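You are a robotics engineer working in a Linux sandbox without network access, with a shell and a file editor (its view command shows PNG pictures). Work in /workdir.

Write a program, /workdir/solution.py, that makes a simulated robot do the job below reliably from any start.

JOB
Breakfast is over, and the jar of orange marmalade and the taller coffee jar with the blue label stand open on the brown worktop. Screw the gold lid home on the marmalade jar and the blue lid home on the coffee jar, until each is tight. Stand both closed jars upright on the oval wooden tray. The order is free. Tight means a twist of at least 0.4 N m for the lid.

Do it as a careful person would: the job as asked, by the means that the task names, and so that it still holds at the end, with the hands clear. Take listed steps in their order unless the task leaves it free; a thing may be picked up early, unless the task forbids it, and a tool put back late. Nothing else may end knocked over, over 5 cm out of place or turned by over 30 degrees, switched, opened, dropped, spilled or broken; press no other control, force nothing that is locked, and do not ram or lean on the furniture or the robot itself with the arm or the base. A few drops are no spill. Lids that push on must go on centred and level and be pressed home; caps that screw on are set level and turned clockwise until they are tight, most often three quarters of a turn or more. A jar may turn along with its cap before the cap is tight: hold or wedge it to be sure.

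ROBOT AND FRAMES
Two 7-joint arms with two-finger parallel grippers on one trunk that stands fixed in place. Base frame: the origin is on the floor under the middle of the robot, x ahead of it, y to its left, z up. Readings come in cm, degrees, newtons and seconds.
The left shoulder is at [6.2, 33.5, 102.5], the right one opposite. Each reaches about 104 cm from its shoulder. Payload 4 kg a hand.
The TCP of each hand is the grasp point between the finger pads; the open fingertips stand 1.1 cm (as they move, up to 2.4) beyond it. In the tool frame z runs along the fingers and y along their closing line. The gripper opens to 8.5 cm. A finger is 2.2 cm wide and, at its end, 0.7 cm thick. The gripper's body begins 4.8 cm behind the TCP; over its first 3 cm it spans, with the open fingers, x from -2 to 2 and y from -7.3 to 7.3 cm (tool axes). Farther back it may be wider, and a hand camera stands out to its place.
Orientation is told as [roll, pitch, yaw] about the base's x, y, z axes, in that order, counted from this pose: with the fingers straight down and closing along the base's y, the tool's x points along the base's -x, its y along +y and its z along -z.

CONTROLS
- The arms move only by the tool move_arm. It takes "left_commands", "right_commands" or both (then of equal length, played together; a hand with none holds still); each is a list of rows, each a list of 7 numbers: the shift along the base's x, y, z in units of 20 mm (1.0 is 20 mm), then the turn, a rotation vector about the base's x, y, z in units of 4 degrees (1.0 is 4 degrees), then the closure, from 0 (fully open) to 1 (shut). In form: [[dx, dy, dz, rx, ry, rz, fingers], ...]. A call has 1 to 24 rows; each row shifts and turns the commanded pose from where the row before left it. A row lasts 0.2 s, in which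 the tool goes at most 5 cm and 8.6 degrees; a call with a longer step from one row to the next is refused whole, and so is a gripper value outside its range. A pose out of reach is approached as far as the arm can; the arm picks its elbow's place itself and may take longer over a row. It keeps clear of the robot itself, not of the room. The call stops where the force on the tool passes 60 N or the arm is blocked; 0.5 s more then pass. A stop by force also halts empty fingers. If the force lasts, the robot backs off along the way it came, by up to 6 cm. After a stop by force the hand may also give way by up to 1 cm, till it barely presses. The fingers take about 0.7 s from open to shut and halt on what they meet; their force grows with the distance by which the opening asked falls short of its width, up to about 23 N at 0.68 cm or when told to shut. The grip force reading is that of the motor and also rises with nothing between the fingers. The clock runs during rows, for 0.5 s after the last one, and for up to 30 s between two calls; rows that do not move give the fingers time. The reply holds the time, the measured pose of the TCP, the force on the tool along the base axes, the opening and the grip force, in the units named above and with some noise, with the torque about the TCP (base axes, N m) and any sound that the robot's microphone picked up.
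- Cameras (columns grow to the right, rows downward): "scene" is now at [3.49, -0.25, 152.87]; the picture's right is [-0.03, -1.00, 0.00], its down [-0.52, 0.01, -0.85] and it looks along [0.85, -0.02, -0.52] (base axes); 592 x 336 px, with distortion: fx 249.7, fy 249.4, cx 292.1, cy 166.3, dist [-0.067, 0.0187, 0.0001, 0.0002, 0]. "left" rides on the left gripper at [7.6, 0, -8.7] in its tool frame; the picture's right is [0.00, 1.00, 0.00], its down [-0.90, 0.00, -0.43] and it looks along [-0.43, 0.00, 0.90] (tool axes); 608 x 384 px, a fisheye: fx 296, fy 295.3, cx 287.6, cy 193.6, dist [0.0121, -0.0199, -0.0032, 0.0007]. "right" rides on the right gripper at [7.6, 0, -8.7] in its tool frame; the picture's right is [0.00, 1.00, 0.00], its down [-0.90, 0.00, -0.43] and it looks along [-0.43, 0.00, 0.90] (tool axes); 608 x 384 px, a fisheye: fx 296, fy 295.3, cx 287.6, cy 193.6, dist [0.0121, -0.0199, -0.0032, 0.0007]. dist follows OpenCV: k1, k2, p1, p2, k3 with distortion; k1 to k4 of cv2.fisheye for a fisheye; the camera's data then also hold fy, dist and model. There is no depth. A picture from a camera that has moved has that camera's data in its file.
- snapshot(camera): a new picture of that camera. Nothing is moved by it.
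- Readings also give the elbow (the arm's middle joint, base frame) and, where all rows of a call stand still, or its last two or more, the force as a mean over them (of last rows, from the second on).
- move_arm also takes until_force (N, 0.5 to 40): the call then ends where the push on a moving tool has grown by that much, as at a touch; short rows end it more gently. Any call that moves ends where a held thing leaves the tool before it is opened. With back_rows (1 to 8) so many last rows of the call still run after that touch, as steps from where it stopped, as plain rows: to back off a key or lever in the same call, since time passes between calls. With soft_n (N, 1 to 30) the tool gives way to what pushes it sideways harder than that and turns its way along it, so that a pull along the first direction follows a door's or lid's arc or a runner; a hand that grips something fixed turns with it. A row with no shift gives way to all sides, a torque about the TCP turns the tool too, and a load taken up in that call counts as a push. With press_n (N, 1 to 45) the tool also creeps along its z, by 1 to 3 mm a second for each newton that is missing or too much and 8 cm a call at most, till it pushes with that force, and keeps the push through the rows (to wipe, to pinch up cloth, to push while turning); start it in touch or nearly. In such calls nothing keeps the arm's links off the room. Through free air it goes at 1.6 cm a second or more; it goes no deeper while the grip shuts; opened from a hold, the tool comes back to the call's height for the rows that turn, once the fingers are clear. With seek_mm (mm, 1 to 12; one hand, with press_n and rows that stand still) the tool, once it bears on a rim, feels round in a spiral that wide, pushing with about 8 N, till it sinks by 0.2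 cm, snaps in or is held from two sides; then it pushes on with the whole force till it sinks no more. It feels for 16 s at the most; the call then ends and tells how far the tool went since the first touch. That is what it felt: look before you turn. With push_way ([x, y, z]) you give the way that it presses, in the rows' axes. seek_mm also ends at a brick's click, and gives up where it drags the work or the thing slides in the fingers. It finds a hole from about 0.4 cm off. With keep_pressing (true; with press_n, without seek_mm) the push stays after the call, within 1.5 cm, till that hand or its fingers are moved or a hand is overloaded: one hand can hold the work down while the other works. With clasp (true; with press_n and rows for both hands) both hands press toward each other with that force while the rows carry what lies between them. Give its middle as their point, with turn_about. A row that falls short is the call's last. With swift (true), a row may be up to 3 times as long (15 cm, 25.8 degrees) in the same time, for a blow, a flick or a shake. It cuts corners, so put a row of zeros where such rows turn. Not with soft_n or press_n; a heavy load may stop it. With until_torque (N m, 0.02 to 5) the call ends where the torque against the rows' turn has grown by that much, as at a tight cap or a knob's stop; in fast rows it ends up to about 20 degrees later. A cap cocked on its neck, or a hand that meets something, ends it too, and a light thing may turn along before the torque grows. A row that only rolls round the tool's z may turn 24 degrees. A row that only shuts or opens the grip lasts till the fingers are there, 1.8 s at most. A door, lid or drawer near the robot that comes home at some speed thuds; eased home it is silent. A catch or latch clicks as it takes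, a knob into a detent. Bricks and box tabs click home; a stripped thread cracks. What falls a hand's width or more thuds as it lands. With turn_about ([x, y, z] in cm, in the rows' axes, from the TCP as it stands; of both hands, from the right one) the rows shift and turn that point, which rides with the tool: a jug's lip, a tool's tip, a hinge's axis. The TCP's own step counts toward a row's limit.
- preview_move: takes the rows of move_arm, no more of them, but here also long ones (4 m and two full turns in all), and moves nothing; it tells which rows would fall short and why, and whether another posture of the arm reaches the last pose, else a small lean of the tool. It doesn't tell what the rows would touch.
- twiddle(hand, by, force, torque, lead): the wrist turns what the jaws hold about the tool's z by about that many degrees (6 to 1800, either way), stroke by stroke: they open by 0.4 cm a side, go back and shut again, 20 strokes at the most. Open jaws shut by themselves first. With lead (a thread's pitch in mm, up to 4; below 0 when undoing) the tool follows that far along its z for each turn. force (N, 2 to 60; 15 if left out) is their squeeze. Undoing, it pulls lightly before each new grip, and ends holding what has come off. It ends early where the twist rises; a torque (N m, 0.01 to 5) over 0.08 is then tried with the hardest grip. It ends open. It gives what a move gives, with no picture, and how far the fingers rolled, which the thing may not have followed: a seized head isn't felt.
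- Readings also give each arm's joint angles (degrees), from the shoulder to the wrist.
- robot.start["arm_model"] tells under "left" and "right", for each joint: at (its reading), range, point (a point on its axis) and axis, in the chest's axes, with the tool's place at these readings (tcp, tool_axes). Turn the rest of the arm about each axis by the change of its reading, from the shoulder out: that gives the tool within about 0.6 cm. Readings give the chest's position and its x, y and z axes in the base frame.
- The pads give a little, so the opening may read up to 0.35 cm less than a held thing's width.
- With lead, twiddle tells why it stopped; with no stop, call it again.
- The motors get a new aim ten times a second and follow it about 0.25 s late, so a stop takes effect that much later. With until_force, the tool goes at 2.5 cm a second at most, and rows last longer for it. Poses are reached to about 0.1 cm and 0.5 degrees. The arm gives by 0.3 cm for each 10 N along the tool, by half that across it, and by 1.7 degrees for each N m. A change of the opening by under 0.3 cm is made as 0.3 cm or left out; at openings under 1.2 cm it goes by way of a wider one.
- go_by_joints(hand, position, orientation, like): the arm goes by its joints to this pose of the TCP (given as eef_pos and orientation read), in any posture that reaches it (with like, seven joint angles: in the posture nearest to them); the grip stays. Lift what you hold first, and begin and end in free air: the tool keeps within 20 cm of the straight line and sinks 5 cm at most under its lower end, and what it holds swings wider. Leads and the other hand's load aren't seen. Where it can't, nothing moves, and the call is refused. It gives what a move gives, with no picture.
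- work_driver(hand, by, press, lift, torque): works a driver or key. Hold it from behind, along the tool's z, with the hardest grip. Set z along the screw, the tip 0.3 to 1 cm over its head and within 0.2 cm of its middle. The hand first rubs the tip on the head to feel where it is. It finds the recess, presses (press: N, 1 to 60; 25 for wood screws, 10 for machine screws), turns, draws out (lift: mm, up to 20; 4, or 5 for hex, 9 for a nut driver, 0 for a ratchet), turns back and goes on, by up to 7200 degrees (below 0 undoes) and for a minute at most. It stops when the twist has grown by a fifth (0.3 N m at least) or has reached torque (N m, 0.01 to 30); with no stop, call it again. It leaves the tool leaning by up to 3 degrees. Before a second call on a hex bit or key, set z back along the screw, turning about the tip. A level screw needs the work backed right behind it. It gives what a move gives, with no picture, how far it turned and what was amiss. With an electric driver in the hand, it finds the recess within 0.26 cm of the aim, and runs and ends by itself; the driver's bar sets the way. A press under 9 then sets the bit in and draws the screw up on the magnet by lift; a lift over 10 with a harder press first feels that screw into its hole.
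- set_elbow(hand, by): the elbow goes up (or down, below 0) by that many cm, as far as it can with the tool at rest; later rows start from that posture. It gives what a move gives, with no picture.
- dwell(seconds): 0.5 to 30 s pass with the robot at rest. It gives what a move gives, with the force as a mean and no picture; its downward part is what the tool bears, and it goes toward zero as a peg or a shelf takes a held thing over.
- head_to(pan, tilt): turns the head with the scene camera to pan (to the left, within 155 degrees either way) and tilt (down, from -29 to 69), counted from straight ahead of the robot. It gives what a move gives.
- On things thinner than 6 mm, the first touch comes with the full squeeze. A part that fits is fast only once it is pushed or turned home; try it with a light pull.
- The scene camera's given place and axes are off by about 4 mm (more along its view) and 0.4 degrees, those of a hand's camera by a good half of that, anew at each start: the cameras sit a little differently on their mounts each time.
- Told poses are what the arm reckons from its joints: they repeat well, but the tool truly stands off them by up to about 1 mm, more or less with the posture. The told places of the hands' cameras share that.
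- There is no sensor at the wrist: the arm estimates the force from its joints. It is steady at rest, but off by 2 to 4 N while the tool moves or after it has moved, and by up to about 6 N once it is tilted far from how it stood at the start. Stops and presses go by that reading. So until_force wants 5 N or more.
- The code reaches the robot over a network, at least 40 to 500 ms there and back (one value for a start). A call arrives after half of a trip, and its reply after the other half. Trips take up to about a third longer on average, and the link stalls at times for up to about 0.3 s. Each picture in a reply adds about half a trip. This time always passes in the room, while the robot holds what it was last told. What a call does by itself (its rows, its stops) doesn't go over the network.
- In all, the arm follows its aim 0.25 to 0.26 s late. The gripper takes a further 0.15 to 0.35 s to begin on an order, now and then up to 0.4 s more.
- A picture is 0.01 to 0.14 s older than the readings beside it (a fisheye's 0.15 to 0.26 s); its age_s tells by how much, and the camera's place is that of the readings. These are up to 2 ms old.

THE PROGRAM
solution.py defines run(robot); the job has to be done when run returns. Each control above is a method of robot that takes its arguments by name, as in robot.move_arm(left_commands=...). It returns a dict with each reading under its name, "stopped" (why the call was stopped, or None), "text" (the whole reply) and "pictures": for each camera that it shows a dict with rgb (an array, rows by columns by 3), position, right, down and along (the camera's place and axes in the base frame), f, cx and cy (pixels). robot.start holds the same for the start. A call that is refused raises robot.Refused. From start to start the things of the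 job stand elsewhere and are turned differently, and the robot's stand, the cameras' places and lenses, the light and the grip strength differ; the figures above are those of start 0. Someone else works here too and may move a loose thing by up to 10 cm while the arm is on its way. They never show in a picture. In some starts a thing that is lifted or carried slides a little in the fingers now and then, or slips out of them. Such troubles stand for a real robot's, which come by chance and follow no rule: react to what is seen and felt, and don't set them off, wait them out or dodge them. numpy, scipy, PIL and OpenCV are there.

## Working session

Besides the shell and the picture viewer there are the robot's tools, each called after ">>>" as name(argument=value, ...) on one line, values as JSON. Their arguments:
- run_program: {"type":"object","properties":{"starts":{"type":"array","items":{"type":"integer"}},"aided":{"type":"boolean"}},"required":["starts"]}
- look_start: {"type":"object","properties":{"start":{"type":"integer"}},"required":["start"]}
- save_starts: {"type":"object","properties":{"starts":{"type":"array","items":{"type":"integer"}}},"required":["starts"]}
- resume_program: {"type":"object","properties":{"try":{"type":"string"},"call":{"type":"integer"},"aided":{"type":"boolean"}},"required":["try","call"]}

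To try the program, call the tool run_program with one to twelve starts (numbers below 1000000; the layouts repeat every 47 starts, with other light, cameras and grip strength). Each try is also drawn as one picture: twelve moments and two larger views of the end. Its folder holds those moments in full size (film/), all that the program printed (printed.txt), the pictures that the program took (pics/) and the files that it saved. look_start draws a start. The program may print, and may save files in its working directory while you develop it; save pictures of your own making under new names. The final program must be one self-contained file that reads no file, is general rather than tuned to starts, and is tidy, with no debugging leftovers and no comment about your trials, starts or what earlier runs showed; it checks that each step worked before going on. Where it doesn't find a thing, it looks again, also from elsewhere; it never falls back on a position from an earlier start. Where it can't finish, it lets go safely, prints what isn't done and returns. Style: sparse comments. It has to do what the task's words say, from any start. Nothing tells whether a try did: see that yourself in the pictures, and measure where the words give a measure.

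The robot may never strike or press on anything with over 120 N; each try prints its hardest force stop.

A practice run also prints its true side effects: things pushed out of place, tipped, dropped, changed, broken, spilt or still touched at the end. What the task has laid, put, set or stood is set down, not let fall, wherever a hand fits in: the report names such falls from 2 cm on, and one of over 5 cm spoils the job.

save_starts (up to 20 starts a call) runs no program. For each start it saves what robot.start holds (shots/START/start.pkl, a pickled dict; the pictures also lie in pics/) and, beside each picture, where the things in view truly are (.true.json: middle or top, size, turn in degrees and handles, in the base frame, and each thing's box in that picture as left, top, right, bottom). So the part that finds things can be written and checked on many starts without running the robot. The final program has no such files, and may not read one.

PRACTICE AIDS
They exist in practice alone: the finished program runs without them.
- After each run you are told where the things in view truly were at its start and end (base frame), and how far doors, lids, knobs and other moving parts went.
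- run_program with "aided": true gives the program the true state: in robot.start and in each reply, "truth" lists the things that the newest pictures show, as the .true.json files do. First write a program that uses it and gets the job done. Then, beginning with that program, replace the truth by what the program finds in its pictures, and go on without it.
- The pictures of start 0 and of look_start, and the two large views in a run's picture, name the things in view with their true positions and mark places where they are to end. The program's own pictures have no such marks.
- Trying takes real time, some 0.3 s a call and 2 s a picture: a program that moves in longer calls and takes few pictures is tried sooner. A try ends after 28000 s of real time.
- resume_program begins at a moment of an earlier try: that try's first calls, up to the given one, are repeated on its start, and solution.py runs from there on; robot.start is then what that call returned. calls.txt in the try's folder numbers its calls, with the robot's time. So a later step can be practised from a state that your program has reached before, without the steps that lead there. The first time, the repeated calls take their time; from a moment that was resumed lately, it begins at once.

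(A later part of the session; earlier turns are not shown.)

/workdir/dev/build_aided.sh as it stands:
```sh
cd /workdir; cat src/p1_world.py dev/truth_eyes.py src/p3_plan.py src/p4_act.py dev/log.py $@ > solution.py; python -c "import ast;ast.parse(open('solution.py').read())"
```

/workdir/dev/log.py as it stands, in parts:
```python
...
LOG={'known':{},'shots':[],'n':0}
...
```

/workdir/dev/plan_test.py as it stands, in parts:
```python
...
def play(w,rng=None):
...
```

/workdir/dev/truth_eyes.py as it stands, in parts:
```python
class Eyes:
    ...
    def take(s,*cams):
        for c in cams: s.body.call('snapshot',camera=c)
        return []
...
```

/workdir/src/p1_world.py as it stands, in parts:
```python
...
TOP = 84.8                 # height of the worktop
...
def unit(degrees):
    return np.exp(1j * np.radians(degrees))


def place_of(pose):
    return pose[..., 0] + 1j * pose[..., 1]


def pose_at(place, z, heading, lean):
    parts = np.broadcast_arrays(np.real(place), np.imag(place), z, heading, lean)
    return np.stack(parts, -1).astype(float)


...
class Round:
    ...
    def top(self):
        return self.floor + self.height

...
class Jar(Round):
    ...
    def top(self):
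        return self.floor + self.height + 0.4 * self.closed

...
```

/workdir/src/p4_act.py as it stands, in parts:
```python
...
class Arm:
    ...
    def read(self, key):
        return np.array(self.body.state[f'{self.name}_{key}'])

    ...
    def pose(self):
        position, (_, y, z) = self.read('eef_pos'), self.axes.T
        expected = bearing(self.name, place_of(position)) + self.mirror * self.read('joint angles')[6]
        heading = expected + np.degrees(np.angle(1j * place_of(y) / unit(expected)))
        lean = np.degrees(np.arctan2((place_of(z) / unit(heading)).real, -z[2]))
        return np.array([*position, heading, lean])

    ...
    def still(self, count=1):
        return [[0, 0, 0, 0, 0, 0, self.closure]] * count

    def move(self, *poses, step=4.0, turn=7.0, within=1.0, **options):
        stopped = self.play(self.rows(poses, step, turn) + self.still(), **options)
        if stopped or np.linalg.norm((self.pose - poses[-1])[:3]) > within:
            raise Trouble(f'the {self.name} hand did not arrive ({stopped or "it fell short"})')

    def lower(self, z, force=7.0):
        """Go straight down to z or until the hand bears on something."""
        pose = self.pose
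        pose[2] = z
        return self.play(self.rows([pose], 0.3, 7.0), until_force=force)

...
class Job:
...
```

View /workdir/dev/m.png

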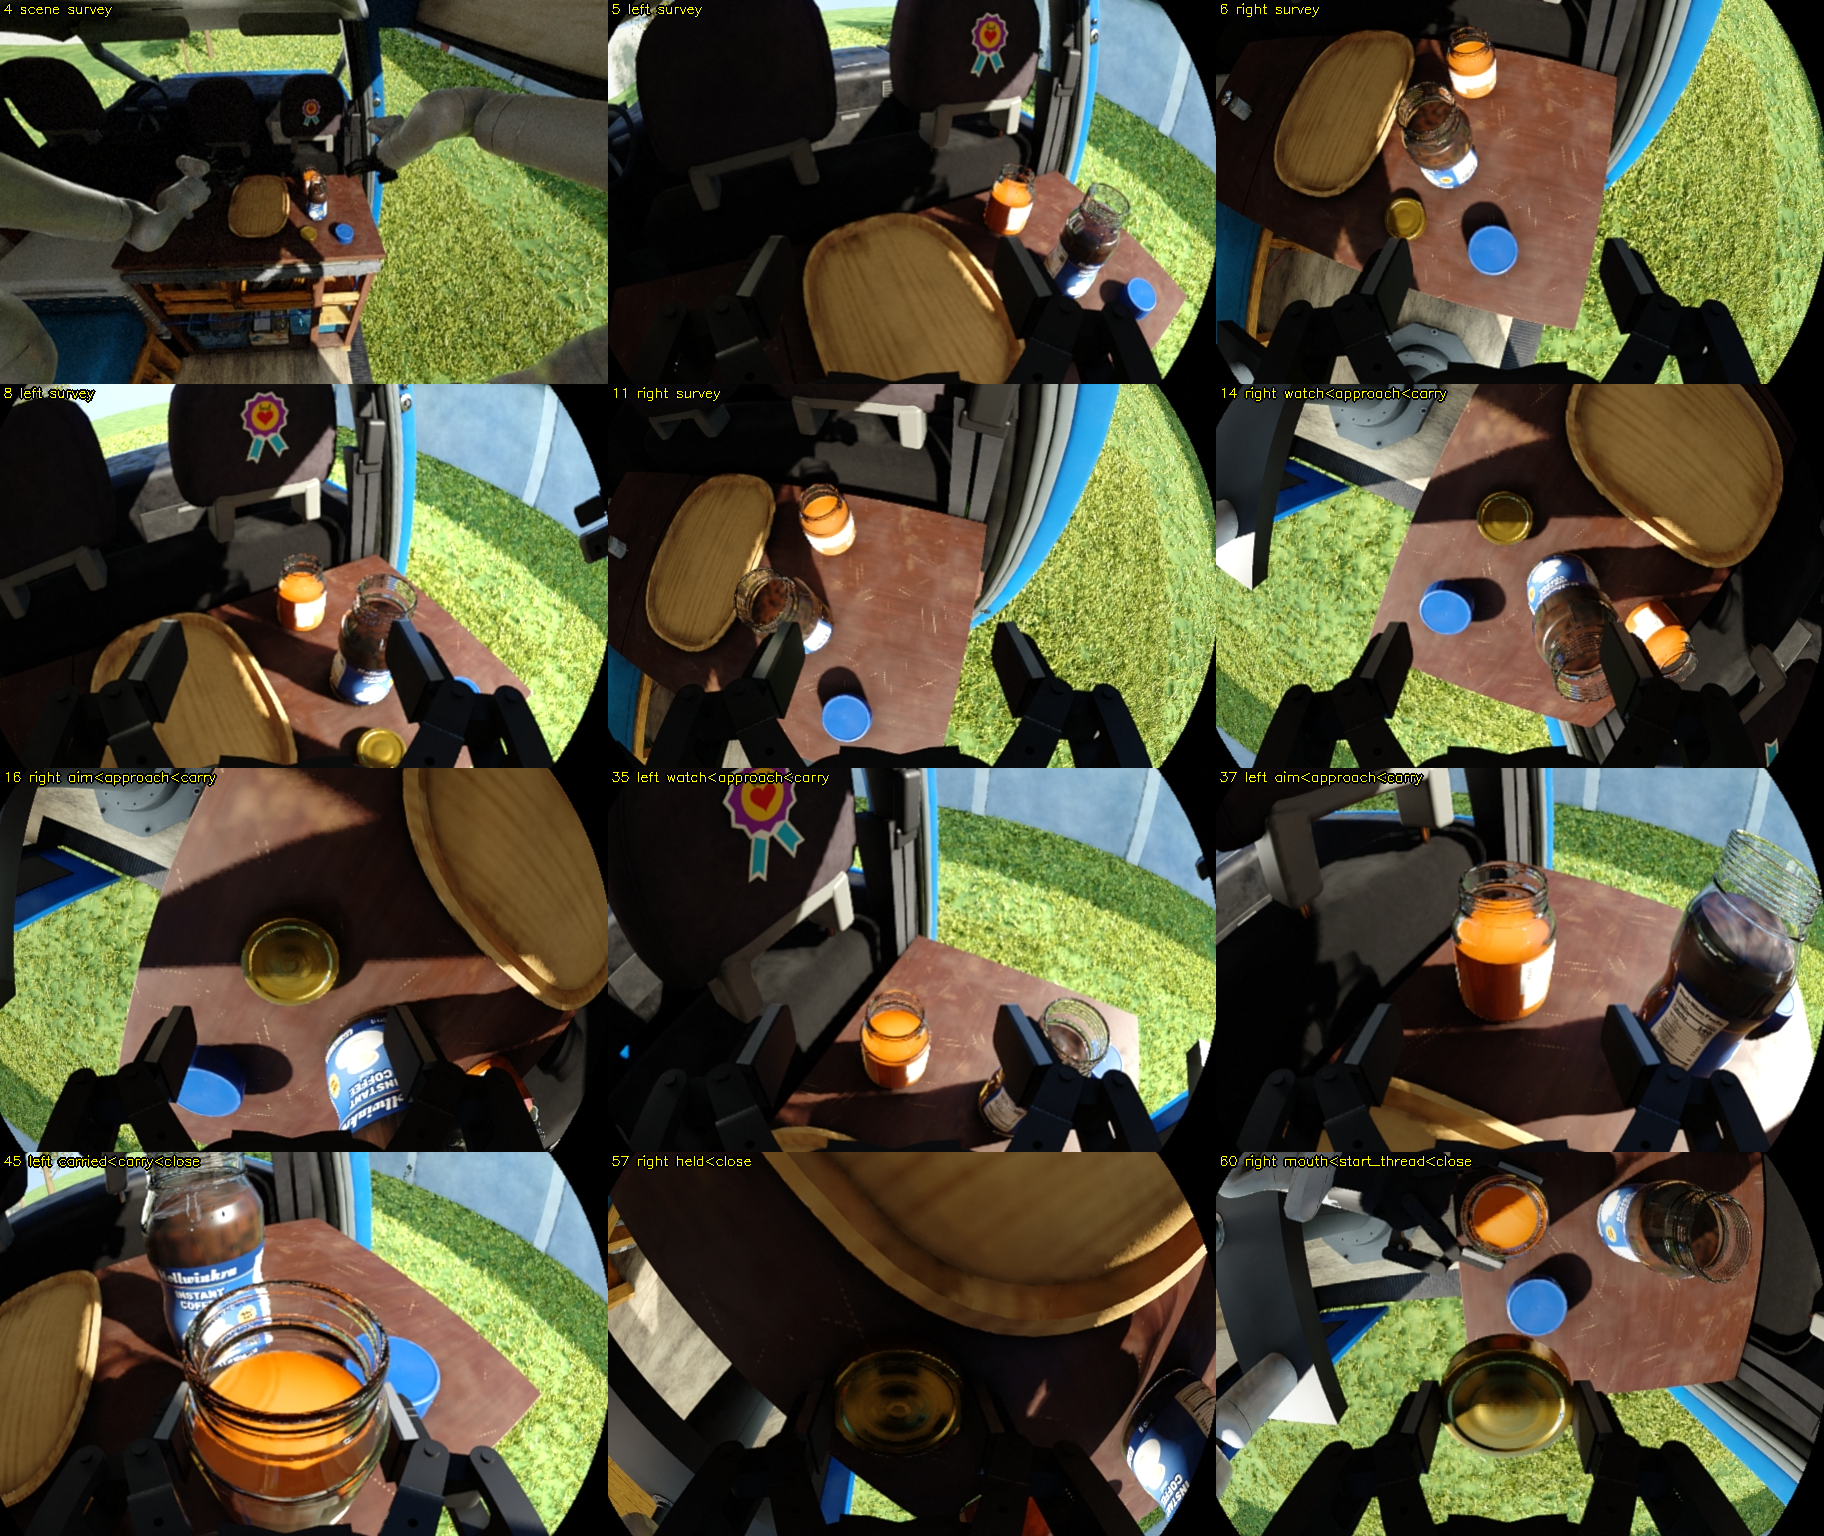

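```bash
cd /workdir && cat > dev/t_capture.py <<'E'

def run(robot):
    j=Job(robot); r=j.right; r.closure=1.0; j.left.closure=1.0
    j.eyes.take('right'); k=LOG['known']
    gold=r.read('grip_width')<6.3
    jar=j.top.jars[0 if gold else 1]; lid=jar.lid
    p0=r.pose; mouth=place_of(p0); on_rim=TOP+jar.height+lid.grip
    print('pose',p0,k[jar.name]['centre'])
    for d in (0,90,180,270):
        for o in (.1,.2,.3,.45):
            above=pose_at(mouth+o*unit(p0[3]+d),on_rim+.6,p0[3],0)
            r.move(above); r.move(above)
            r.lower(on_rim-lid.travel,force=6.0)
            print('RES dir',d,'off',o,'sunk %.2f'%(on_rim-r.pose[2]),'at',np.round((place_of(r.pose)-mouth)/unit(p0[3]+d),2),r.read('contact_force'))
            r.move(pose_at(place_of(r.pose),on_rim+.6,p0[3],0),step=.5)
E
bash dev/build_aided.sh dev/t_capture.py
```

```text
(no output)
```

>>> resume_program(try="019_start3", call=62, aided=true)

```text
start 3: the program ran to its end; ended at 222 s after 65 calls; force stops 0; side effects: jam jar is still touched; jam jar/cap is still touched; picture: runs/020_start3/film.png
truly, at the start (base frame, cm): orange marmalade jar middle [82.3, -9.1, 89.9], turned -28.0 degrees; oval wooden tray middle [73.8, 13.1, 85.6], turned -90.0 degrees; coffee jar middle [67.6, -9.9, 92.9], turned -114.0 degrees; lid middle [57.0, -19.0, 86.1], turned -90.0 degrees; lid middle [58.0, -6.0, 85.5], turned -90.0 degrees
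truly, at the end (base frame, cm): orange marmalade jar middle [54.0, -9.4, 90.0], turned 8.0 degrees; oval wooden tray middle [73.8, 13.1, 85.6], turned -90.0 degrees; coffee jar middle [67.6, -9.9, 92.9], turned -114.0 degrees; lid middle [54.1, -9.0, 96.4], turned -61.0 degrees; lid middle [57.0, -19.0, 86.1], turned -90.0 degrees; sliding worktop middle [69.7, -1.1, 83.7], slid to 0.01 (shut 0.0, open 30.5); breakfast board middle [66.0, -2.0, 57.1], turned -90.0 degrees; breakfast board middle [66.6, -0.8, 57.2], turned -90.0 degrees; bowl middle [61.8, 10.8, 60.3], turned -91.0 degrees; breakfast board middle [67.2, 0.5, 57.3], turned -90.0 degrees; bowl middle [61.8, 12.5, 60.3], turned -90.0 degrees; bowl middle [61.8, 14.3, 60.7], turned -90.0 degrees; rosette sticker middle [93.9, -9.4, 112.0], turned -90.0 degrees; plate drawer middle [69.4, 7.5, 53.5], slid to 0.0 (shut 0.0, open 30.0)
truly, parts that move: sliding worktop slides from 0 (shut) to 305 (open) mm: 0 at the start, 0 to 0.1 on the way, 0.1 at the end; narrow seat headrest slides from 0 (shut) to 60 (open) mm: -0 at the start, -0 to -0 on the way, -0 at the end; passenger headrest slides from 0 (shut) to 60 (open) mm: -0 at the start, -0 to -0 on the way, -0 at the end; plate drawer slides from 0 (shut) to 300 (open) mm: 0 at the start, 0 to 0 on the way, 0 at the end
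-0.1 -0.19 w 6.09 38.4 q 19 35 -13 72 8 74 145
 54  206.1 R move_ar move | 54.15 -9.29 97.97 177.0 -0.5 F -1.1 1.4 -1.1 Tz -0.06 -0.2 w 6.09 38.8 q 19 34 -13 72 8 74 145
 55  207.4 R move_ar move | 54.16 -9.23 97.89 177.0 0.0 F -1.3 1.2 -1.1 Tz 0.01 -0.21 w 6.09 38.4 q 19 35 -13 71 8 75 145
        * gold lid [54.1, -9.2, 96.4] -> [54.2, -9.2, 95.8] tilt 1 yaw -61.0
 56  209.2 R move_ar lower | 54.20 -9.20 97.37 176.5 -0.0 F 0.9 4.0 2.0 Tz -0.06 -0.22 w 6.09 38.6 q 19 35 -13 72 8 74 145 stopped in row 5 (right hand): the force on the tool changed by as much as was asked; the commanded pose now l
RES dir 270 off 0.2 sunk -0.02 at (0.25-0.07j) [0.9 4.  2. ]
        * gold lid [54.2, -9.2, 95.8] -> [54.1, -9.2, 96.4] tilt 1 yaw -61.0
 57  210.6 R move_ar move | 54.16 -9.22 97.90 177.0 0.1 F -1.4 -0.7 -0.7 Tz -0.1 -0.24 w 6.09 38.3 q 19 35 -13 72 8 75 145
 58  211.9 R move_ar move | 54.15 -9.12 98.01 177.0 0.1 F -0.1 1.2 -1.2 Tz -0.09 -0.23 w 6.09 38.3 q 19 35 -13 71 8 75 145
 59  213.1 R move_ar move | 54.15 -9.22 97.92 176.5 0.1 F -0.2 1.3 -0.5 Tz -0.1 -0.2 w 6.09 38.0 q 19 35 -13 71 8 75 144
        * gold lid [54.2, -9.2, 96.4] -> [54.2, -9.1, 95.8] tilt 1 yaw -61.0
 60  215.0 R move_ar lower | 54.17 -9.11 97.37 176.5 -0.2 F 0.8 0.7 0.4 Tz 0.01 -0.21 w 6.09 38.4 q 19 35 -13 72 8 73 144 stopped in row 5 (right hand): the force on the tool changed by as much as was asked; the commanded pose now l
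RES dir 270 off 0.3 sunk -0.02 at (0.34-0.03j) [0.8 0.7 0.4]
        * gold lid [54.2, -9.1, 95.8] -> [54.1, -9.2, 96.4] tilt 1 yaw -61.0
 61  216.4 R move_ar move | 54.09 -9.18 97.96 177.0 0.2 F -1.2 2.3 -1.3 Tz -0.08 -0.21 w 6.09 38.4 q 19 35 -14 71 8 75 145
 62  217.7 R move_ar move | 54.20 -8.98 97.92 177.0 0.3 F 0.1 2.1 -1.3 Tz -0.12 -0.19 w 6.09 38.7 q 19 35 -14 71 8 75 145
 63  218.9 R move_ar move | 54.10 -9.04 97.95 176.5 -0.3 F 1.8 2.1 -2.7 Tz -0.17 -0.19 w 6.09 38.5 q 19 35 -13 72 8 74 144
        * gold lid [54.1, -9.0, 96.4] -> [54.2, -9.0, 95.8] tilt 0 yaw -61.0
 64  220.7 R move_ar lower | 54.17 -8.99 97.33 176.5 -0.3 F -2.7 0.1 -0.2 Tz -0.05 -0.2 w 6.09 38.8 q 19 35 -14 72 8 74 144 stopped in row 5 (right hand): the force on the tool changed by as much as was asked; the commanded pose now l
RES dir 270 off 0.45 sunk 0.02 at (0.46-0.02j) [-2.7  0.1 -0.2]
        * gold lid [54.2, -9.0, 95.8] -> [54.1, -9.0, 96.4] tilt 1 yaw -61.0
 65  222.1 R move_ar move | 54.08 -8.99 97.96 176.9 -0.0 F -0.5 2.7 0.5 Tz -0.14 -0.19 w 6.09 38.4 q 19 35 -14 71 8 75 145
```

```bash
cd /workdir && grep -E "^RES|^pose" runs/020_start3/printed.txt
```

```text
pose [ 5.41200000e+01 -9.45000000e+00  9.82500000e+01  1.76799651e+02
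RES dir 0 off 0.1 sunk 0.75 at (0.08+0.05j) [-2.1  1.7  1.8]
RES dir 0 off 0.2 sunk 0.00 at (0.16-0.02j) [ 0.2  2.5 -0.2]
RES dir 0 off 0.3 sunk -0.02 at (0.23-0.02j) [0.6 1.5 0.7]
RES dir 0 off 0.45 sunk 0.03 at (0.42-0.01j) [-1.2  0.6  0.5]
RES dir 90 off 0.1 sunk 0.03 at (0.09+0.06j) [-1.2  1.2  2.1]
RES dir 90 off 0.2 sunk 0.04 at (0.14-0.02j) [-0.1  1.7 -0.6]
RES dir 90 off 0.3 sunk 0.01 at (0.26+0.01j) [-0.3  1.3  1.1]
RES dir 90 off 0.45 sunk 0.01 at (0.48+0.04j) [ 0.7  1.7 -0.4]
RES dir 180 off 0.1 sunk 0.03 at (0.16+0.01j) [-1.6  2.4  0.3]
RES dir 180 off 0.2 sunk 0.04 at (0.23+0j) [-1.   4.2  1.6]
RES dir 180 off 0.3 sunk 0.02 at (0.37+0.05j) [-0.3  2.1 -0.5]
RES dir 180 off 0.45 sunk 0.05 at (0.53-0.05j) [-0.7  2.4  0.1]
RES dir 270 off 0.1 sunk 0.05 at (0.19-0.1j) [0.1 1.9 0. ]
RES dir 270 off 0.2 sunk -0.02 at (0.25-0.07j) [0.9 4.  2. ]
RES dir 270 off 0.3 sunk -0.02 at (0.34-0.03j) [0.8 0.7 0.4]
RES dir 270 off 0.45 sunk 0.02 at (0.46-0.02j) [-2.7  0.1 -0.2]
```

>>> resume_program(try="019_start3", call=128, aided=true)

```text
start 3: the program ran to its end; ended at 369 s after 65 calls; force stops 0; side effects: coffee jar is still touched; coffee jar/cap is still touched; picture: runs/021_start3/film.png
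truly, at the start (base frame, cm): orange marmalade jar middle [82.3, -9.1, 89.9], turned -28.0 degrees; oval wooden tray middle [73.8, 13.1, 85.6], turned -90.0 degrees; coffee jar middle [67.6, -9.9, 92.9], turned -114.0 degrees; lid middle [57.0, -19.0, 86.1], turned -90.0 degrees; lid middle [58.0, -6.0, 85.5], turned -90.0 degrees
truly, at the end (base frame, cm): orange marmalade jar middle [79.9, 13.1, 90.5], turned 50.0 degrees; oval wooden tray middle [73.8, 13.1, 85.6], turned -90.0 degrees; coffee jar middle [61.6, -6.9, 92.9], turned -113.0 degrees; lid middle [61.6, -6.2, 103.0], turned 160.0 degrees; sliding worktop middle [69.7, -1.1, 83.7], slid to 0.0 (shut 0.0, open 30.5); lid middle [79.9, 13.1, 95.3], turned 72.0 degrees; rosette sticker middle [93.9, -9.4, 112.0], turned -90.0 degrees; breakfast board middle [66.0, -2.0, 57.1], turned -90.0 degrees; breakfast board middle [66.6, -0.8, 57.2], turned -90.0 degrees; breakfast board middle [67.2, 0.5, 57.3], turned -90.0 degrees; plate middle [65.0, 5.0, 58.0], turned -90.0 degrees; passenger headrest middle [99.7, -10.3, 110.0], slid to -0.0 (shut 0.0, open 6.0); plate drawer middle [69.4, 7.5, 53.5], slid to 0.0 (shut 0.0, open 30.0)
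truly, parts that move: sliding worktop slides from 0 (shut) to 305 (open) mm: 0 at the start, 0 to 0 on the way, 0 at the end; plate drawer slides from 0 (shut) to 300 (open) mm: 0 at the start, 0 to 0 on the way, 0 at the end; narrow seat headrest slides from 0 (shut) to 60 (open) mm: -0 at the start, -0 to -0 on the way, -0 at the end; passenger headrest slides from 0 (shut) to 60 (open) mm: -0 at the start, -0 to -0 on the way, -0 at the end
7 -13 37 10 96 146
 54  352.6 R move_ar move | 61.65 -6.58 104.34 175.3 0.2 F 1.1 1.9 -0.8 Tz -0.05 0.16 w 6.57 38.8 q 21 47 -13 36 9 97 146
 55  354.0 R move_ar move | 61.64 -6.58 104.32 175.7 0.2 F -2.2 1.3 -1.1 Tz -0.18 0.04 w 6.57 39.2 q 22 47 -13 36 10 98 147
        * blue lid [61.6, -6.6, 103.0] -> [61.7, -6.5, 102.4] tilt 1 yaw 160.0
 56  355.9 R move_ar lower | 61.64 -6.52 103.73 175.7 -0.3 F -0.8 1.1 -0.3 Tz -0.06 0.05 w 6.57 39.4 q 21 46 -13 39 10 95 146 stopped in row 5 (right hand): the force on the tool changed by as much as was asked; the commanded pose now l
RES dir 270 off 0.2 sunk -0.03 at (0.21+0.01j) [-0.8  1.1 -0.3]
        * blue lid [61.7, -6.5, 102.4] -> [61.6, -6.5, 102.9] tilt 1 yaw 160.0
 57  357.3 R move_ar move | 61.66 -6.54 104.28 175.8 0.2 F -0.3 1.7 -0.4 Tz -0.2 0.04 w 6.57 38.8 q 21 47 -13 36 10 97 147
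 58  358.5 R move_ar move | 61.64 -6.44 104.29 175.3 0.3 F 0.6 0.4 -1.1 Tz -0.14 0.15 w 6.57 38.3 q 21 47 -13 36 9 97 146
 59  359.8 R move_ar move | 61.62 -6.45 104.33 175.8 -0.3 F 0.1 3.2 -2.0 Tz -0.1 0.14 w 6.57 38.8 q 21 47 -13 37 10 96 146
        * blue lid [61.6, -6.4, 103.0] -> [61.6, -6.4, 102.4] tilt 1 yaw 160.0
 60  361.6 R move_ar lower | 61.65 -6.44 103.75 175.8 -0.3 F -1.2 0.6 -0.8 Tz 0.09 0.13 w 6.57 39.1 q 21 47 -13 38 10 95 146 stopped in row 5 (right hand): the force on the tool changed by as much as was asked; the commanded pose now l
RES dir 270 off 0.3 sunk -0.05 at (0.29+0j) [-1.2  0.6 -0.8]
        * blue lid [61.6, -6.4, 102.4] -> [61.6, -6.3, 102.9] tilt 1 yaw 159.0
 61  363.0 R move_ar move | 61.61 -6.36 104.28 175.5 -0.0 F 0.0 1.7 -0.7 Tz -0.03 0.16 w 6.57 39.0 q 22 47 -13 36 10 98 146
 62  364.3 R move_ar move | 61.73 -6.38 104.30 175.5 0.0 F -2.4 2.3 -1.8 Tz -0.06 0.13 w 6.57 38.2 q 21 47 -13 36 10 97 146
 63  365.5 R move_ar move | 61.62 -6.29 104.29 175.5 0.0 F 0.4 3.2 -2.7 Tz -0.07 0.17 w 6.57 39.4 q 22 47 -13 36 10 97 146
        * blue lid [61.6, -6.2, 103.0] -> [61.6, -6.2, 102.4] tilt 1 yaw 159.0
 64  367.3 R move_ar lower | 61.60 -6.23 103.72 175.4 -0.0 F 0.2 1.2 -0.5 Tz -0.03 0.16 w 6.57 38.7 q 22 47 -13 37 10 96 146 stopped in row 5 (right hand): the force on the tool changed by as much as was asked; the commanded pose now l
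RES dir 270 off 0.45 sunk -0.02 at (0.5+0.07j) [ 0.2  1.2 -0.5]
        * blue lid [61.6, -6.2, 102.4] -> [61.6, -6.2, 103.0] tilt 1 yaw 160.0
 65  368.7 R move_ar move | 61.63 -6.23 104.33 176.0 0.0 F -0.2 0.8 -0.4 Tz -0.03 0.07 w 6.57 38.3 q 22 47 -13 36 10 97 146
```

```bash
cd /workdir && grep -E "^RES|^pose" runs/021_start3/printed.txt
```

```text
pose [ 6.16300000e+01 -6.73000000e+00  1.04480000e+02  1.75600000e+02
RES dir 0 off 0.1 sunk -0.07 at (0.08-0.09j) [-1.7  1.9 -2.1]
RES dir 0 off 0.2 sunk -0.05 at (0.18-0.01j) [ 0.4  2.8 -1. ]
RES dir 0 off 0.3 sunk -0.05 at (0.31-0.02j) [-2.8  4.1 -0.2]
RES dir 0 off 0.45 sunk -0.05 at (0.4-0.02j) [-0.4  1.4 -1. ]
RES dir 90 off 0.1 sunk 1.91 at (0.07+0.05j) [-1.2  2.7  4.1]
RES dir 90 off 0.2 sunk 1.87 at (0.09-0.02j) [-0.3  3.2 -0.6]
RES dir 90 off 0.3 sunk 1.88 at (0.21-0.02j) [-0.5  2.8  2.6]
RES dir 90 off 0.45 sunk -0.07 at (0.38-0j) [0.4 1.8 0.5]
RES dir 180 off 0.1 sunk -0.04 at (0.04+0.07j) [-1.9  2.3 -1.1]
RES dir 180 off 0.2 sunk -0.06 at (0.24-0.01j) [-0.1  2.7  0.5]
RES dir 180 off 0.3 sunk -0.04 at (0.28+0.06j) [-1.1  1.7  0.4]
RES dir 180 off 0.45 sunk -0.08 at (0.53+0.06j) [1.  2.5 0.5]
RES dir 270 off 0.1 sunk -0.02 at (0.07-0.07j) [0.3 0.9 0.8]
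RES dir 270 off 0.2 sunk -0.03 at (0.21+0.01j) [-0.8  1.1 -0.3]
RES dir 270 off 0.3 sunk -0.05 at (0.29+0j) [-1.2  0.6 -0.8]
RES dir 270 off 0.45 sunk -0.02 at (0.5+0.07j) [ 0.2  1.2 -0.5]
```

```bash
cd /workdir && cat > dev/t_capture.py <<'E'

def run(robot):
    j=Job(robot); r=j.right; r.closure=1.0; j.left.closure=1.0
    j.eyes.take('right'); k=LOG['known']
    gold=r.read('grip_width')<6.3
    jar=j.top.jars[0 if gold else 1]; lid=jar.lid
    p0=r.pose; mouth=place_of(p0); on_rim=TOP+jar.height+lid.grip
    print('pose',p0,k[jar.name]['centre'])
    for o in (0,.2,.35,.5):
        for d in (0,90,180,270)[:1 if o==0 else 4]:
            above=pose_at(mouth+o*unit(p0[3]+d),on_rim+.6,p0[3],0)
            r.move(above)
            r.lower(on_rim-lid.travel,force=6.0)
            s0=on_rim-r.pose[2]; t0=j.body.state['time']
            r.play(r.still(2),press_n=8,seek_mm=6)
            print('RES dir',d,'off',o,'sunk %.2f -> %.2f'%(s0,on_rim-r.pose[2]),'at',np.round((place_of(r.pose)-mouth),2),r.read('contact_force'),'%.1f s'%(j.body.state['time']-t0),k[lid.name]['centre'],k[lid.name]['tilt'],k[jar.name]['centre'],k[jar.name]['tilt'],[l for l in j.body.state['text'].split('\n') if 'seek' in l or 'felt' in l or 'stopped' in l])
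            r.move(pose_at(place_of(r.pose),on_rim+.6,p0[3],0),step=.5,within=2)
E
bash dev/build_aided.sh dev/t_capture.py
```

```text
(no output)
```

>>> resume_program(try="019_start3", call=62, aided=true)

```text
start 3: the program ran to its end; ended at 406 s after 53 calls; force stops 0; side effects: jam jar is still touched; jam jar/cap is still touched; picture: runs/022_start3/film.png
truly, at the start (base frame, cm): orange marmalade jar middle [82.3, -9.1, 89.9], turned -28.0 degrees; oval wooden tray middle [73.8, 13.1, 85.6], turned -90.0 degrees; coffee jar middle [67.6, -9.9, 92.9], turned -114.0 degrees; lid middle [57.0, -19.0, 86.1], turned -90.0 degrees; lid middle [58.0, -6.0, 85.5], turned -90.0 degrees
truly, at the end (base frame, cm): orange marmalade jar middle [53.4, -9.2, 90.0], turned 13.0 degrees; oval wooden tray middle [73.8, 13.1, 85.6], turned -90.0 degrees; coffee jar middle [67.6, -9.9, 92.9], turned -114.0 degrees; lid middle [53.6, -8.8, 96.1], turned -58.0 degrees; lid middle [57.0, -19.0, 86.1], turned -90.0 degrees; sliding worktop middle [69.7, -1.1, 83.7], slid to 0.02 (shut 0.0, open 30.5); bowl middle [61.8, 10.8, 60.3], turned -91.0 degrees; bowl middle [61.8, 12.5, 60.3], turned -90.0 degrees; bowl middle [61.8, 14.3, 60.7], turned -90.0 degrees; rosette sticker middle [93.9, -9.4, 112.0], turned -90.0 degrees; plate drawer middle [69.4, 7.5, 53.5], slid to 0.0 (shut 0.0, open 30.0)
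truly, parts that move: sliding worktop slides from 0 (shut) to 305 (open) mm: 0 at the start, 0 to 0.4 on the way, 0.2 at the end; plate drawer slides from 0 (shut) to 300 (open) mm: 0 at the start, 0 to 0 on the way, 0 at the end
2.6 -1.7 Tz -0.04 -0.23 w 6.03 37.5 q 13 36 -25 72 15 74 140
        * gold lid [54.0, -8.8, 96.1] -> [54.7, -9.4, 96.5] tilt 7 yaw -58.0
 46  362.6 R move_ar move | 54.61 -9.48 97.91 176.7 -0.2 F 0.2 2.3 0.7 Tz -0.03 -0.22 w 6.03 37.7 q 12 36 -25 71 15 75 140
        * gold lid [54.7, -9.4, 96.5] -> [54.7, -9.4, 95.7] tilt 6 yaw -58.0
 47  364.7 R move_ar lower | 54.60 -9.49 97.12 176.8 -0.3 F -1.5 0.0 -1.0 Tz -0.09 -0.22 w 6.03 36.8 q 12 37 -25 72 15 74 140 stopped in row 6 (right hand): the force on the tool changed by as much as was asked; the commanded pose now l
        * marmalade jar [53.4, -9.3, 90.0] -> [53.5, -9.0, 90.0] tilt 0 yaw 13.0
        * gold lid [54.7, -9.4, 95.7] -> [54.4, -9.0, 95.7] tilt 7 yaw -58.0
 48  382.1 R move_ar  | 54.40 -8.98 97.11 176.2 -0.1 F -6.3 -1.0 8.5 Tz -0.07 -0.01 w 6.03 37.5 q 13 37 -25 71 16 75 138 the right tool went since the first touch: [-0.23, 0.45, -0.02]
RES dir 180 off 0.5 sunk 0.23 -> 0.24 at (0.28+0.47j) [-6.3 -1.   8.5] 17.4 s [54.4, -9.0, 95.7] 7 [53.5, -9.0, 90.0] 0 []
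        * marmalade jar [53.5, -9.0, 90.0] -> [53.4, -9.3, 90.0] tilt 0 yaw 13.0
        * gold lid [54.4, -9.0, 95.7] -> [54.6, -8.9, 96.0] tilt 7 yaw -58.0
 49  383.6 R move_ar move | 54.54 -8.91 97.41 176.6 -0.1 F -0.7 0.9 -1.1 Tz -0.07 -0.26 w 6.03 37.5 q 13 37 -26 71 16 75 139
        * gold lid [54.6, -8.9, 96.0] -> [54.2, -8.9, 96.5] tilt 7 yaw -57.0
 50  384.8 R move_ar move | 54.16 -8.98 97.97 177.0 -0.0 F 0.2 2.0 -0.1 Tz -0.02 -0.22 w 6.03 37.5 q 12 37 -26 71 16 76 139
        * gold lid [54.2, -8.9, 96.5] -> [54.2, -8.9, 95.9] tilt 7 yaw -57.0
 51  386.7 R move_ar lower | 54.16 -8.99 97.26 177.0 -0.0 F -1.0 3.4 0.4 Tz 0.05 -0.23 w 6.03 37.6 q 12 37 -26 72 16 75 139 stopped in row 5 (right hand): the force on the tool changed by as much as was asked; the commanded pose now l
        * marmalade jar [53.3, -9.3, 90.0] -> [53.4, -9.0, 90.0] tilt 0 yaw 13.0
        * gold lid [54.2, -8.9, 95.9] -> [53.6, -8.9, 95.7] tilt 7 yaw -54.0
 52  404.1 R move_ar  | 53.56 -8.89 97.08 180.5 -0.3 F 1.1 2.3 6.3 Tz -0.05 -0.21 w 6.03 37.6 q 12 36 -28 73 17 74 141 the right tool went since the first touch: [-0.61, 0.08, -0.17]
RES dir 270 off 0.5 sunk 0.09 -> 0.27 at (-0.56+0.56j) [1.1 2.3 6.3] 17.4 s [53.6, -8.9, 95.7] 7 [53.4, -9.0, 90.0] 0 []
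        * gold lid [53.6, -8.9, 95.7] -> [53.6, -8.8, 96.1] tilt 8 yaw -58.0
 53  405.6 R move_ar move | 53.54 -8.84 97.52 176.8 0.2 F -0.8 1.7 -0.1 Tz -0.12 -0.01 w 6.03 37.9 q 12 36 -27 72 16 75 138
```

>>> resume_program(try="019_start3", call=128, aided=true)

```text
start 3: the program crashed; ended at 295 s after 6 calls; force stops 0; side effects: coffee jar is still touched; coffee jar/cap is still touched; picture: runs/023_start3/film.png
truly, at the start (base frame, cm): orange marmalade jar middle [82.3, -9.1, 89.9], turned -28.0 degrees; oval wooden tray middle [73.8, 13.1, 85.6], turned -90.0 degrees; coffee jar middle [67.6, -9.9, 92.9], turned -114.0 degrees; lid middle [57.0, -19.0, 86.1], turned -90.0 degrees; lid middle [58.0, -6.0, 85.5], turned -90.0 degrees
truly, at the end (base frame, cm): orange marmalade jar middle [79.9, 13.1, 90.5], turned 50.0 degrees; oval wooden tray middle [73.8, 13.1, 85.6], turned -90.0 degrees; coffee jar middle [61.7, -6.9, 93.0], turned -112.0 degrees; lid middle [61.3, -6.3, 104.2], turned 160.0 degrees; sliding worktop middle [69.7, -1.1, 83.7], slid to 0.0 (shut 0.0, open 30.5); lid middle [79.9, 13.1, 95.3], turned 72.0 degrees; rosette sticker middle [93.9, -9.4, 112.0], turned -90.0 degrees; breakfast board middle [66.0, -2.0, 57.1], turned -90.0 degrees; breakfast board middle [66.6, -0.8, 57.2], turned -90.0 degrees; breakfast board middle [67.2, 0.5, 57.3], turned -90.0 degrees; plate middle [65.0, 5.0, 58.0], turned -90.0 degrees; passenger headrest middle [99.7, -10.3, 110.0], slid to -0.0 (shut 0.0, open 6.0); plate drawer middle [69.4, 7.5, 53.5], slid to 0.0 (shut 0.0, open 30.0)
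truly, parts that move: sliding worktop slides from 0 (shut) to 305 (open) mm: 0 at the start, 0 to 0 on the way, 0 at the end; passenger headrest slides from 0 (shut) to 60 (open) mm: -0 at the start, -0 to -0 on the way, -0 at the end; plate drawer slides from 0 (shut) to 300 (open) mm: 0 at the start, 0 to 0 on the way, 0 at the end
  1  269.5 snap right 
pose [ 6.16300000e+01 -6.73000000e+00  1.04480000e+02  1.75600000e+02
 -2.16780268e-17] [61.6, -6.8, 92.9]
  2  271.4 R move_ar move | 61.57 -6.76 104.34 175.6 -0.1 F -1.7 2.1 -0.1 Tz -0.04 -0.11 w 6.57 38.6 q 22 46 -11 37 8 97 147
        * blue lid [61.6, -6.7, 103.0] -> [61.6, -6.8, 100.5] tilt 0 yaw 160.0
  3  274.2 R move_ar lower | 61.62 -6.84 101.81 175.6 0.1 F 0.5 0.1 2.2 Tz 0.16 0.08 w 6.57 38.0 q 21 46 -11 43 8 92 147
        * coffee jar [61.6, -6.8, 93.0] -> [61.4, -7.0, 93.0] tilt 1 yaw -113.0
        * blue lid [61.6, -6.8, 100.5] -> [61.3, -7.0, 100.5] tilt 1 yaw 158.0
  4  291.4 R move_ar  | 61.35 -7.01 101.86 174.1 -0.2 F -0.4 -2.0 7.1 Tz 0.0 -0.24 w 6.57 38.2 q 21 46 -12 44 9 91 145 the right tool went since the first touch: [-0.27, -0.16, 0.05]
RES dir 0 off 0 sunk 1.89 -> 1.84 at (-0.28-0.28j) [-0.4 -2.   7.1] 17.2 s [61.3, -7.0, 100.5] 1 [61.4, -7.0, 93.0] 1 []
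        * coffee jar [61.4, -7.0, 93.0] -> [61.5, -7.0, 93.6] tilt 2 yaw -113.0
        * blue lid [61.3, -7.0, 100.5] -> [61.3, -7.0, 101.1] tilt 2 yaw 159.0
  5  293.5 R move_ar move | 61.30 -7.03 102.50 175.4 0.2 F -0.3 0.2 -17.0 Tz -0.04 0.06 w 6.57 38.2 q 21 46 -12 42 9 93 146
        * coffee jar [61.5, -7.0, 93.6] -> [61.7, -6.9, 93.0] tilt 0 yaw -112.0
        * blue lid [61.3, -7.0, 101.1] -> [61.3, -6.3, 104.2] tilt 2 yaw 160.0
  6  294.7 R move_ar move | 61.34 -6.36 105.55 175.7 0.2 F -1.2 0.5 -2.6 Tz -0.05 0.08 w 6.57 38.2 q 22 47 -12 35 8 99 147
Traceback (most recent call last):
  File "solution.py", line 783, in run
    r.move(above)
    ~~~~~~^^^^^^^
  File "solution.py", line 544, in move
    raise Trouble(f'the {self.name} hand did not arrive ({stopped or "it fell short"})')
<run_path>.Trouble: the right hand did not arrive (it fell short)
```

```bash
cd /workdir && grep -hE "^RES|^pose" runs/022_start3/printed.txt runs/023_start3/printed.txt | cut -c1-330
```

```text
pose [ 5.41200000e+01 -9.45000000e+00  9.82500000e+01  1.76799651e+02
RES dir 0 off 0 sunk 0.07 -> 0.77 at (-0.19+0.09j) [-4.9 -2.4  9.4] 17.9 s [53.9, -9.3, 95.1] 0 [53.9, -9.3, 90.0] 0 []
RES dir 0 off 0.2 sunk 0.74 -> 0.73 at (0.08+0.24j) [-2.7  1.3  6.3] 17.4 s [54.2, -9.2, 95.1] 1 [54.2, -9.1, 90.0] 1 []
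RES dir 90 off 0.2 sunk 0.02 -> 0.78 at (-0.42+0.14j) [-1.1  2.1 -0.3] 10.4 s [53.8, -9.3, 95.0] 0 [53.8, -9.3, 90.0] 0 ['stopped in row 2 (right hand): it sank and bears again, or is held from two sides; the commanded pose is now the measured one']
RES dir 180 off 0.2 sunk 0.01 -> 0.77 at (-0.59+0.27j) [-1.1  2.  -0.6] 16.6 s [53.6, -9.2, 95.1] 0 [53.6, -9.2, 90.0] 0 ['stopped in row 2 (right hand): it sank and bears again, or is held from two sides; the commanded pose is now the measured one']
RES dir 270 off 0.2 sunk 0.02 -> 0.49 at (-0.44+0.27j) [1.3 0.8 7.6] 17.5 s [53.7, -9.1, 95.4] 9 [53.7, -9.1, 90.0] 0 []
RES dir 0 off 0.35 sunk 0.20 -> 0.74 at (-0.5+0j) [-6.6 10.2  7.6] 17.4 s [53.7, -9.4, 95.1] 2 [53.5, -9.3, 90.0] 2 []
RES dir 90 off 0.35 sunk 0.04 -> 0.20 at (-0.91-0.46j) [6.  6.7 6.2] 17.5 s [53.3, -9.9, 95.7] 4 [53.1, -9.7, 90.0] 0 []
RES dir 180 off 0.35 sunk 0.09 -> 0.18 at (-0.51-0.14j) [ 3.1 -4.6  7.6] 17.4 s [53.7, -9.6, 95.7] 5 [53.2, -9.5, 90.0] 1 []
RES dir 270 off 0.35 sunk 0.08 -> 0.71 at (-0.73+0.11j) [ 0.   2.  -0.6] 12.8 s [53.4, -9.3, 95.2] 5 [53.4, -9.3, 90.0] 0 ['stopped in row 2 (right hand): it sank and bears again, or is held from two sides; the commanded pose is now the measured one']
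RES dir 0 off 0.5 sunk 0.21 -> 0.80 at (-0.8-0.37j) [-2.  10.8  5.9] 17.5 s [53.4, -9.8, 95.1] 2 [53.3, -9.7, 90.0] 2 []
RES dir 90 off 0.5 sunk 0.07 -> 0.35 at (-0.3+0.37j) [-4.9 -3.   8.1] 17.6 s [53.8, -9.1, 95.6] 7 [53.5, -9.2, 90.0] 0 []
RES dir 180 off 0.5 sunk 0.23 -> 0.24 at (0.28+0.47j) [-6.3 -1.   8.5] 17.4 s [54.4, -9.0, 95.7] 7 [53.5, -9.0, 90.0] 0 []
RES dir 270 off 0.5 sunk 0.09 -> 0.27 at (-0.56+0.56j) [1.1 2.3 6.3] 17.4 s [53.6, -8.9, 95.7] 7 [53.4, -9.0, 90.0] 0 []
pose [ 6.16300000e+01 -6.73000000e+00  1.04480000e+02  1.75600000e+02
RES dir 0 off 0 sunk 1.89 -> 1.84 at (-0.28-0.28j) [-0.4 -2.   7.1] 17.2 s [61.3, -7.0, 100.5] 1 [61.4, -7.0, 93.0] 1 []
```

```bash
cd /workdir; for s in 1 8 2; do echo == $s; grep -E "tighten|start_thread<close \|" runs/019_start$s/printed.txt | grep -vE " snap |move<start" | cut -c1-260; done; grep -h -o "stopped in row.*" runs/02[0-3]*/printed.txt | sort | uniq -c | head -5
```

```text
== 1
 41   84.9 R move_ar lower<start_thread<close | 64.45 -26.83 97.36 156.7 -0.2 F 1.1 0.4 0.0 Tz -0.02 0.17 w 6.04 28.6 q -6 44 -26 59 18 80 140 stopped in row 7 (right hand): the force on the tool changed by as much as was asked; the commanded pose now l
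 42   91.4 R move_ar start_thread<close | 64.39 -26.77 96.47 -63.1 -0.1 F -1.5 0.9 5.6 Tz -0.06 -0.09 w 6.04 28.5 q 16 42 22 62 -15 79 -59
 43  105.8 R twiddle tighten<close | 64.47 -26.76 96.45 -163.0 -0.2 F 1.2 0.5 0.6 Tz -0.09 0.05 w 7.44 0.0 q 25 46 44 62 -30 83 -151 fingers rolled: 72.0 strokes: 3 stopped: the twist at the wrist rose to the torque asked for
 44  107.9 R move_ar grip<tighten<close | 64.43 -26.80 96.48 -163.0 -0.3 F 3.2 -0.4 0.2 Tz -0.2 0.04 w 6.04 28.5 q 25 46 44 62 -30 82 -151
 45  109.7 R move_ar tighten<close | 64.39 -26.77 96.47 -167.2 -0.2 F 2.8 -0.8 1.1 Tz 0.32 -0.24 w 6.04 28.6 q 26 46 44 62 -30 83 -155
 46  111.2 R move_ar grip<tighten<close | 64.37 -26.81 96.46 -167.9 -0.2 F 0.2 1.1 0.5 Tz -0.04 0.01 w 8.52 0.1 q 26 46 44 62 -30 83 -155
128  264.3 R move_ar lower<start_thread<close | 64.66 -6.95 101.72 174.5 -0.1 F 0.5 2.1 3.0 Tz -0.09 -0.02 w 6.48 28.5 q 22 52 -5 31 4 97 149
129  270.8 R move_ar start_thread<close | 64.72 -6.97 101.52 -45.3 0.3 F 1.8 1.6 4.5 Tz -0.06 -0.12 w 6.48 28.7 q 30 52 26 32 -20 98 -62
130  285.4 R twiddle tighten<close | 64.68 -6.95 101.52 -38.8 -0.1 F 1.1 0.7 1.4 Tz -0.15 -0.07 w 7.96 0.1 q 30 52 22 32 -18 98 -57 fingers rolled: 40.0 strokes: 2 stopped: the twist at the wrist rose to the torque asked for
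131  287.3 R move_ar grip<tighten<close | 64.69 -6.92 101.54 -38.8 -0.1 F 1.4 1.2 1.2 Tz -0.18 -0.11 w 6.55 28.6 q 30 52 22 32 -18 98 -57
132  289.1 R move_ar tighten<close | 64.67 -6.92 101.54 -42.5 -0.3 F -1.5 2.2 0.4 Tz 0.73 -0.92 w 6.55 28.8 q 30 52 23 32 -18 98 -60
133  290.6 R move_ar grip<tighten<close | 64.68 -6.99 101.56 -43.9 -0.2 F 1.1 0.2 1.4 Tz -0.1 -0.2 w 8.52 0.0 q 30 52 23 31 -18 99 -62
== 8
 40   85.1 R move_ar lower<start_thread<close | 64.07 -26.68 96.70 156.8 -0.2 F -0.2 -0.7 1.1 Tz 0.2 -0.18 w 6.11 25.3 q -3 42 -20 61 13 78 142 stopped in row 7 (right hand): the force on the tool changed by as much as was asked; the commanded pose now l
 41   91.7 R move_ar start_thread<close | 64.14 -26.76 96.47 -63.2 -0.1 F -0.2 -0.8 6.4 Tz 0.22 -0.21 w 6.11 25.4 q 19 43 28 62 -19 80 -57
 42  106.6 R twiddle tighten<close | 64.16 -26.75 96.44 -62.5 -0.3 F 0.0 -0.2 -0.3 Tz 0.07 -0.12 w 7.6 0.0 q 18 42 26 62 -18 79 -57 fingers rolled: 41.0 strokes: 2 stopped: the twist at the wrist rose to the torque asked for
 43  108.8 R move_ar grip<tighten<close | 64.16 -26.75 96.45 -62.5 -0.3 F -0.1 -0.1 -0.3 Tz 0.04 -0.1 w 6.08 25.0 q 18 42 26 62 -18 79 -57
 44  110.6 R move_ar tighten<close | 64.13 -26.79 96.45 -66.4 -0.3 F -1.0 -0.9 0.3 Tz 0.92 -0.99 w 6.08 25.6 q 18 42 27 62 -19 80 -61
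 45  112.1 R move_ar grip<tighten<close | 64.12 -26.79 96.44 -67.4 -0.3 F -0.5 0.5 -0.2 Tz 0.13 0.08 w 8.49 0.0 q 19 42 27 62 -19 80 -62
127  273.6 R move_ar lower<start_thread<close | 64.73 -6.84 101.78 174.7 -0.0 F -2.1 -1.4 2.5 Tz 0.28 0.09 w 6.48 26.3 q 19 54 -24 29 19 99 145
128  280.2 R move_ar start_thread<close | 64.67 -6.83 101.55 -45.2 0.1 F -2.3 0.1 5.7 Tz 0.21 -0.14 w 6.45 25.4 q 26 51 9 32 -7 97 -67
129  294.7 R twiddle tighten<close | 64.62 -6.83 101.51 -39.1 0.0 F -1.4 0.1 -0.8 Tz 0.22 0.11 w 8.03 0.1 q 26 51 8 32 -6 97 -61 fingers rolled: 41.0 strokes: 2 stopped: the twist at the wrist rose to the torque asked for
130  297.7 R move_ar grip<tighten<close | 64.70 -6.80 101.41 -39.2 0.0 F -1.2 0.0 -0.8 Tz 0.24 0.0 w 6.51 25.6 q 26 52 8 32 -6 97 -61
131  299.6 R move_ar tighten<close | 64.65 -6.80 101.43 -42.4 -0.1 F -1.4 0.2 -0.4 Tz 0.97 -0.67 w 6.51 24.5 q 26 52 9 31 -7 97 -64
132  301.9 R move_ar grip<tighten<close | 64.68 -6.82 101.42 -43.9 -0.1 F -0.3 -0.2 0.3 Tz 0.22 -0.03 w 8.53 0.1 q 26 52 9 31 -7 97 -66
== 2
 79  122.8 R move_ar lower<start_thread<close | 69.06 -17.66 96.60 164.2 0.1 F -2.3 -0.5 4.0 Tz 0.02 -0.43 w 6.05 29.3 q 8 54 -18 37 14 90 145
 80  130.2 R move_ar start_thread<close | 69.03 -17.62 96.35 -55.8 0.2 F -3.4 -0.1 4.1 Tz 0.04 -0.56 w 6.05 28.8 q 20 53 20 39 -15 90 -63
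 81  143.9 R twiddle tighten<close | 69.06 -17.75 96.31 -49.4 0.4 F -0.7 -1.1 1.0 Tz 0.03 -0.19 w 7.49 0.0 q 19 52 17 40 -13 89 -57 fingers rolled: 40.0 strokes: 2 stopped: the twist at the wrist rose to the torque asked for
 82  145.6 R move_ar grip<tighten<close | 69.06 -17.75 96.32 -49.4 0.4 F -0.1 -1.5 1.6 Tz 0.03 -0.33 w 6.11 30.7 q 19 52 17 40 -13 89 -57
 83  147.2 R move_ar tighten<close | 69.05 -17.77 96.33 -52.6 0.5 F -1.1 -1.2 -0.2 Tz 0.88 -1.03 w 6.08 30.4 q 19 52 18 40 -14 89 -60
 84  148.5 R move_ar grip<tighten<close | 69.05 -17.76 96.32 -54.1 0.5 F -0.3 -1.0 -0.1 Tz 0.01 -0.3 w 8.48 0.0 q 19 52 18 40 -14 89 -62
      1 stopped in row 10 (right hand): the force on the tool changed by as much as was asked; the commanded pose now 
      3 stopped in row 2 (right hand): it sank and bears again, or is held from two sides; the commanded pose is now t
      3 stopped in row 2 (right hand): it sank and bears again, or is held from two sides; the commanded pose is now the measured one']
      2 stopped in row 4 (right hand): the force on the tool changed by as much as was asked; the commanded pose now l
     29 stopped in row 5 (right hand): the force on the tool changed by as much as was asked; the commanded pose now l
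```

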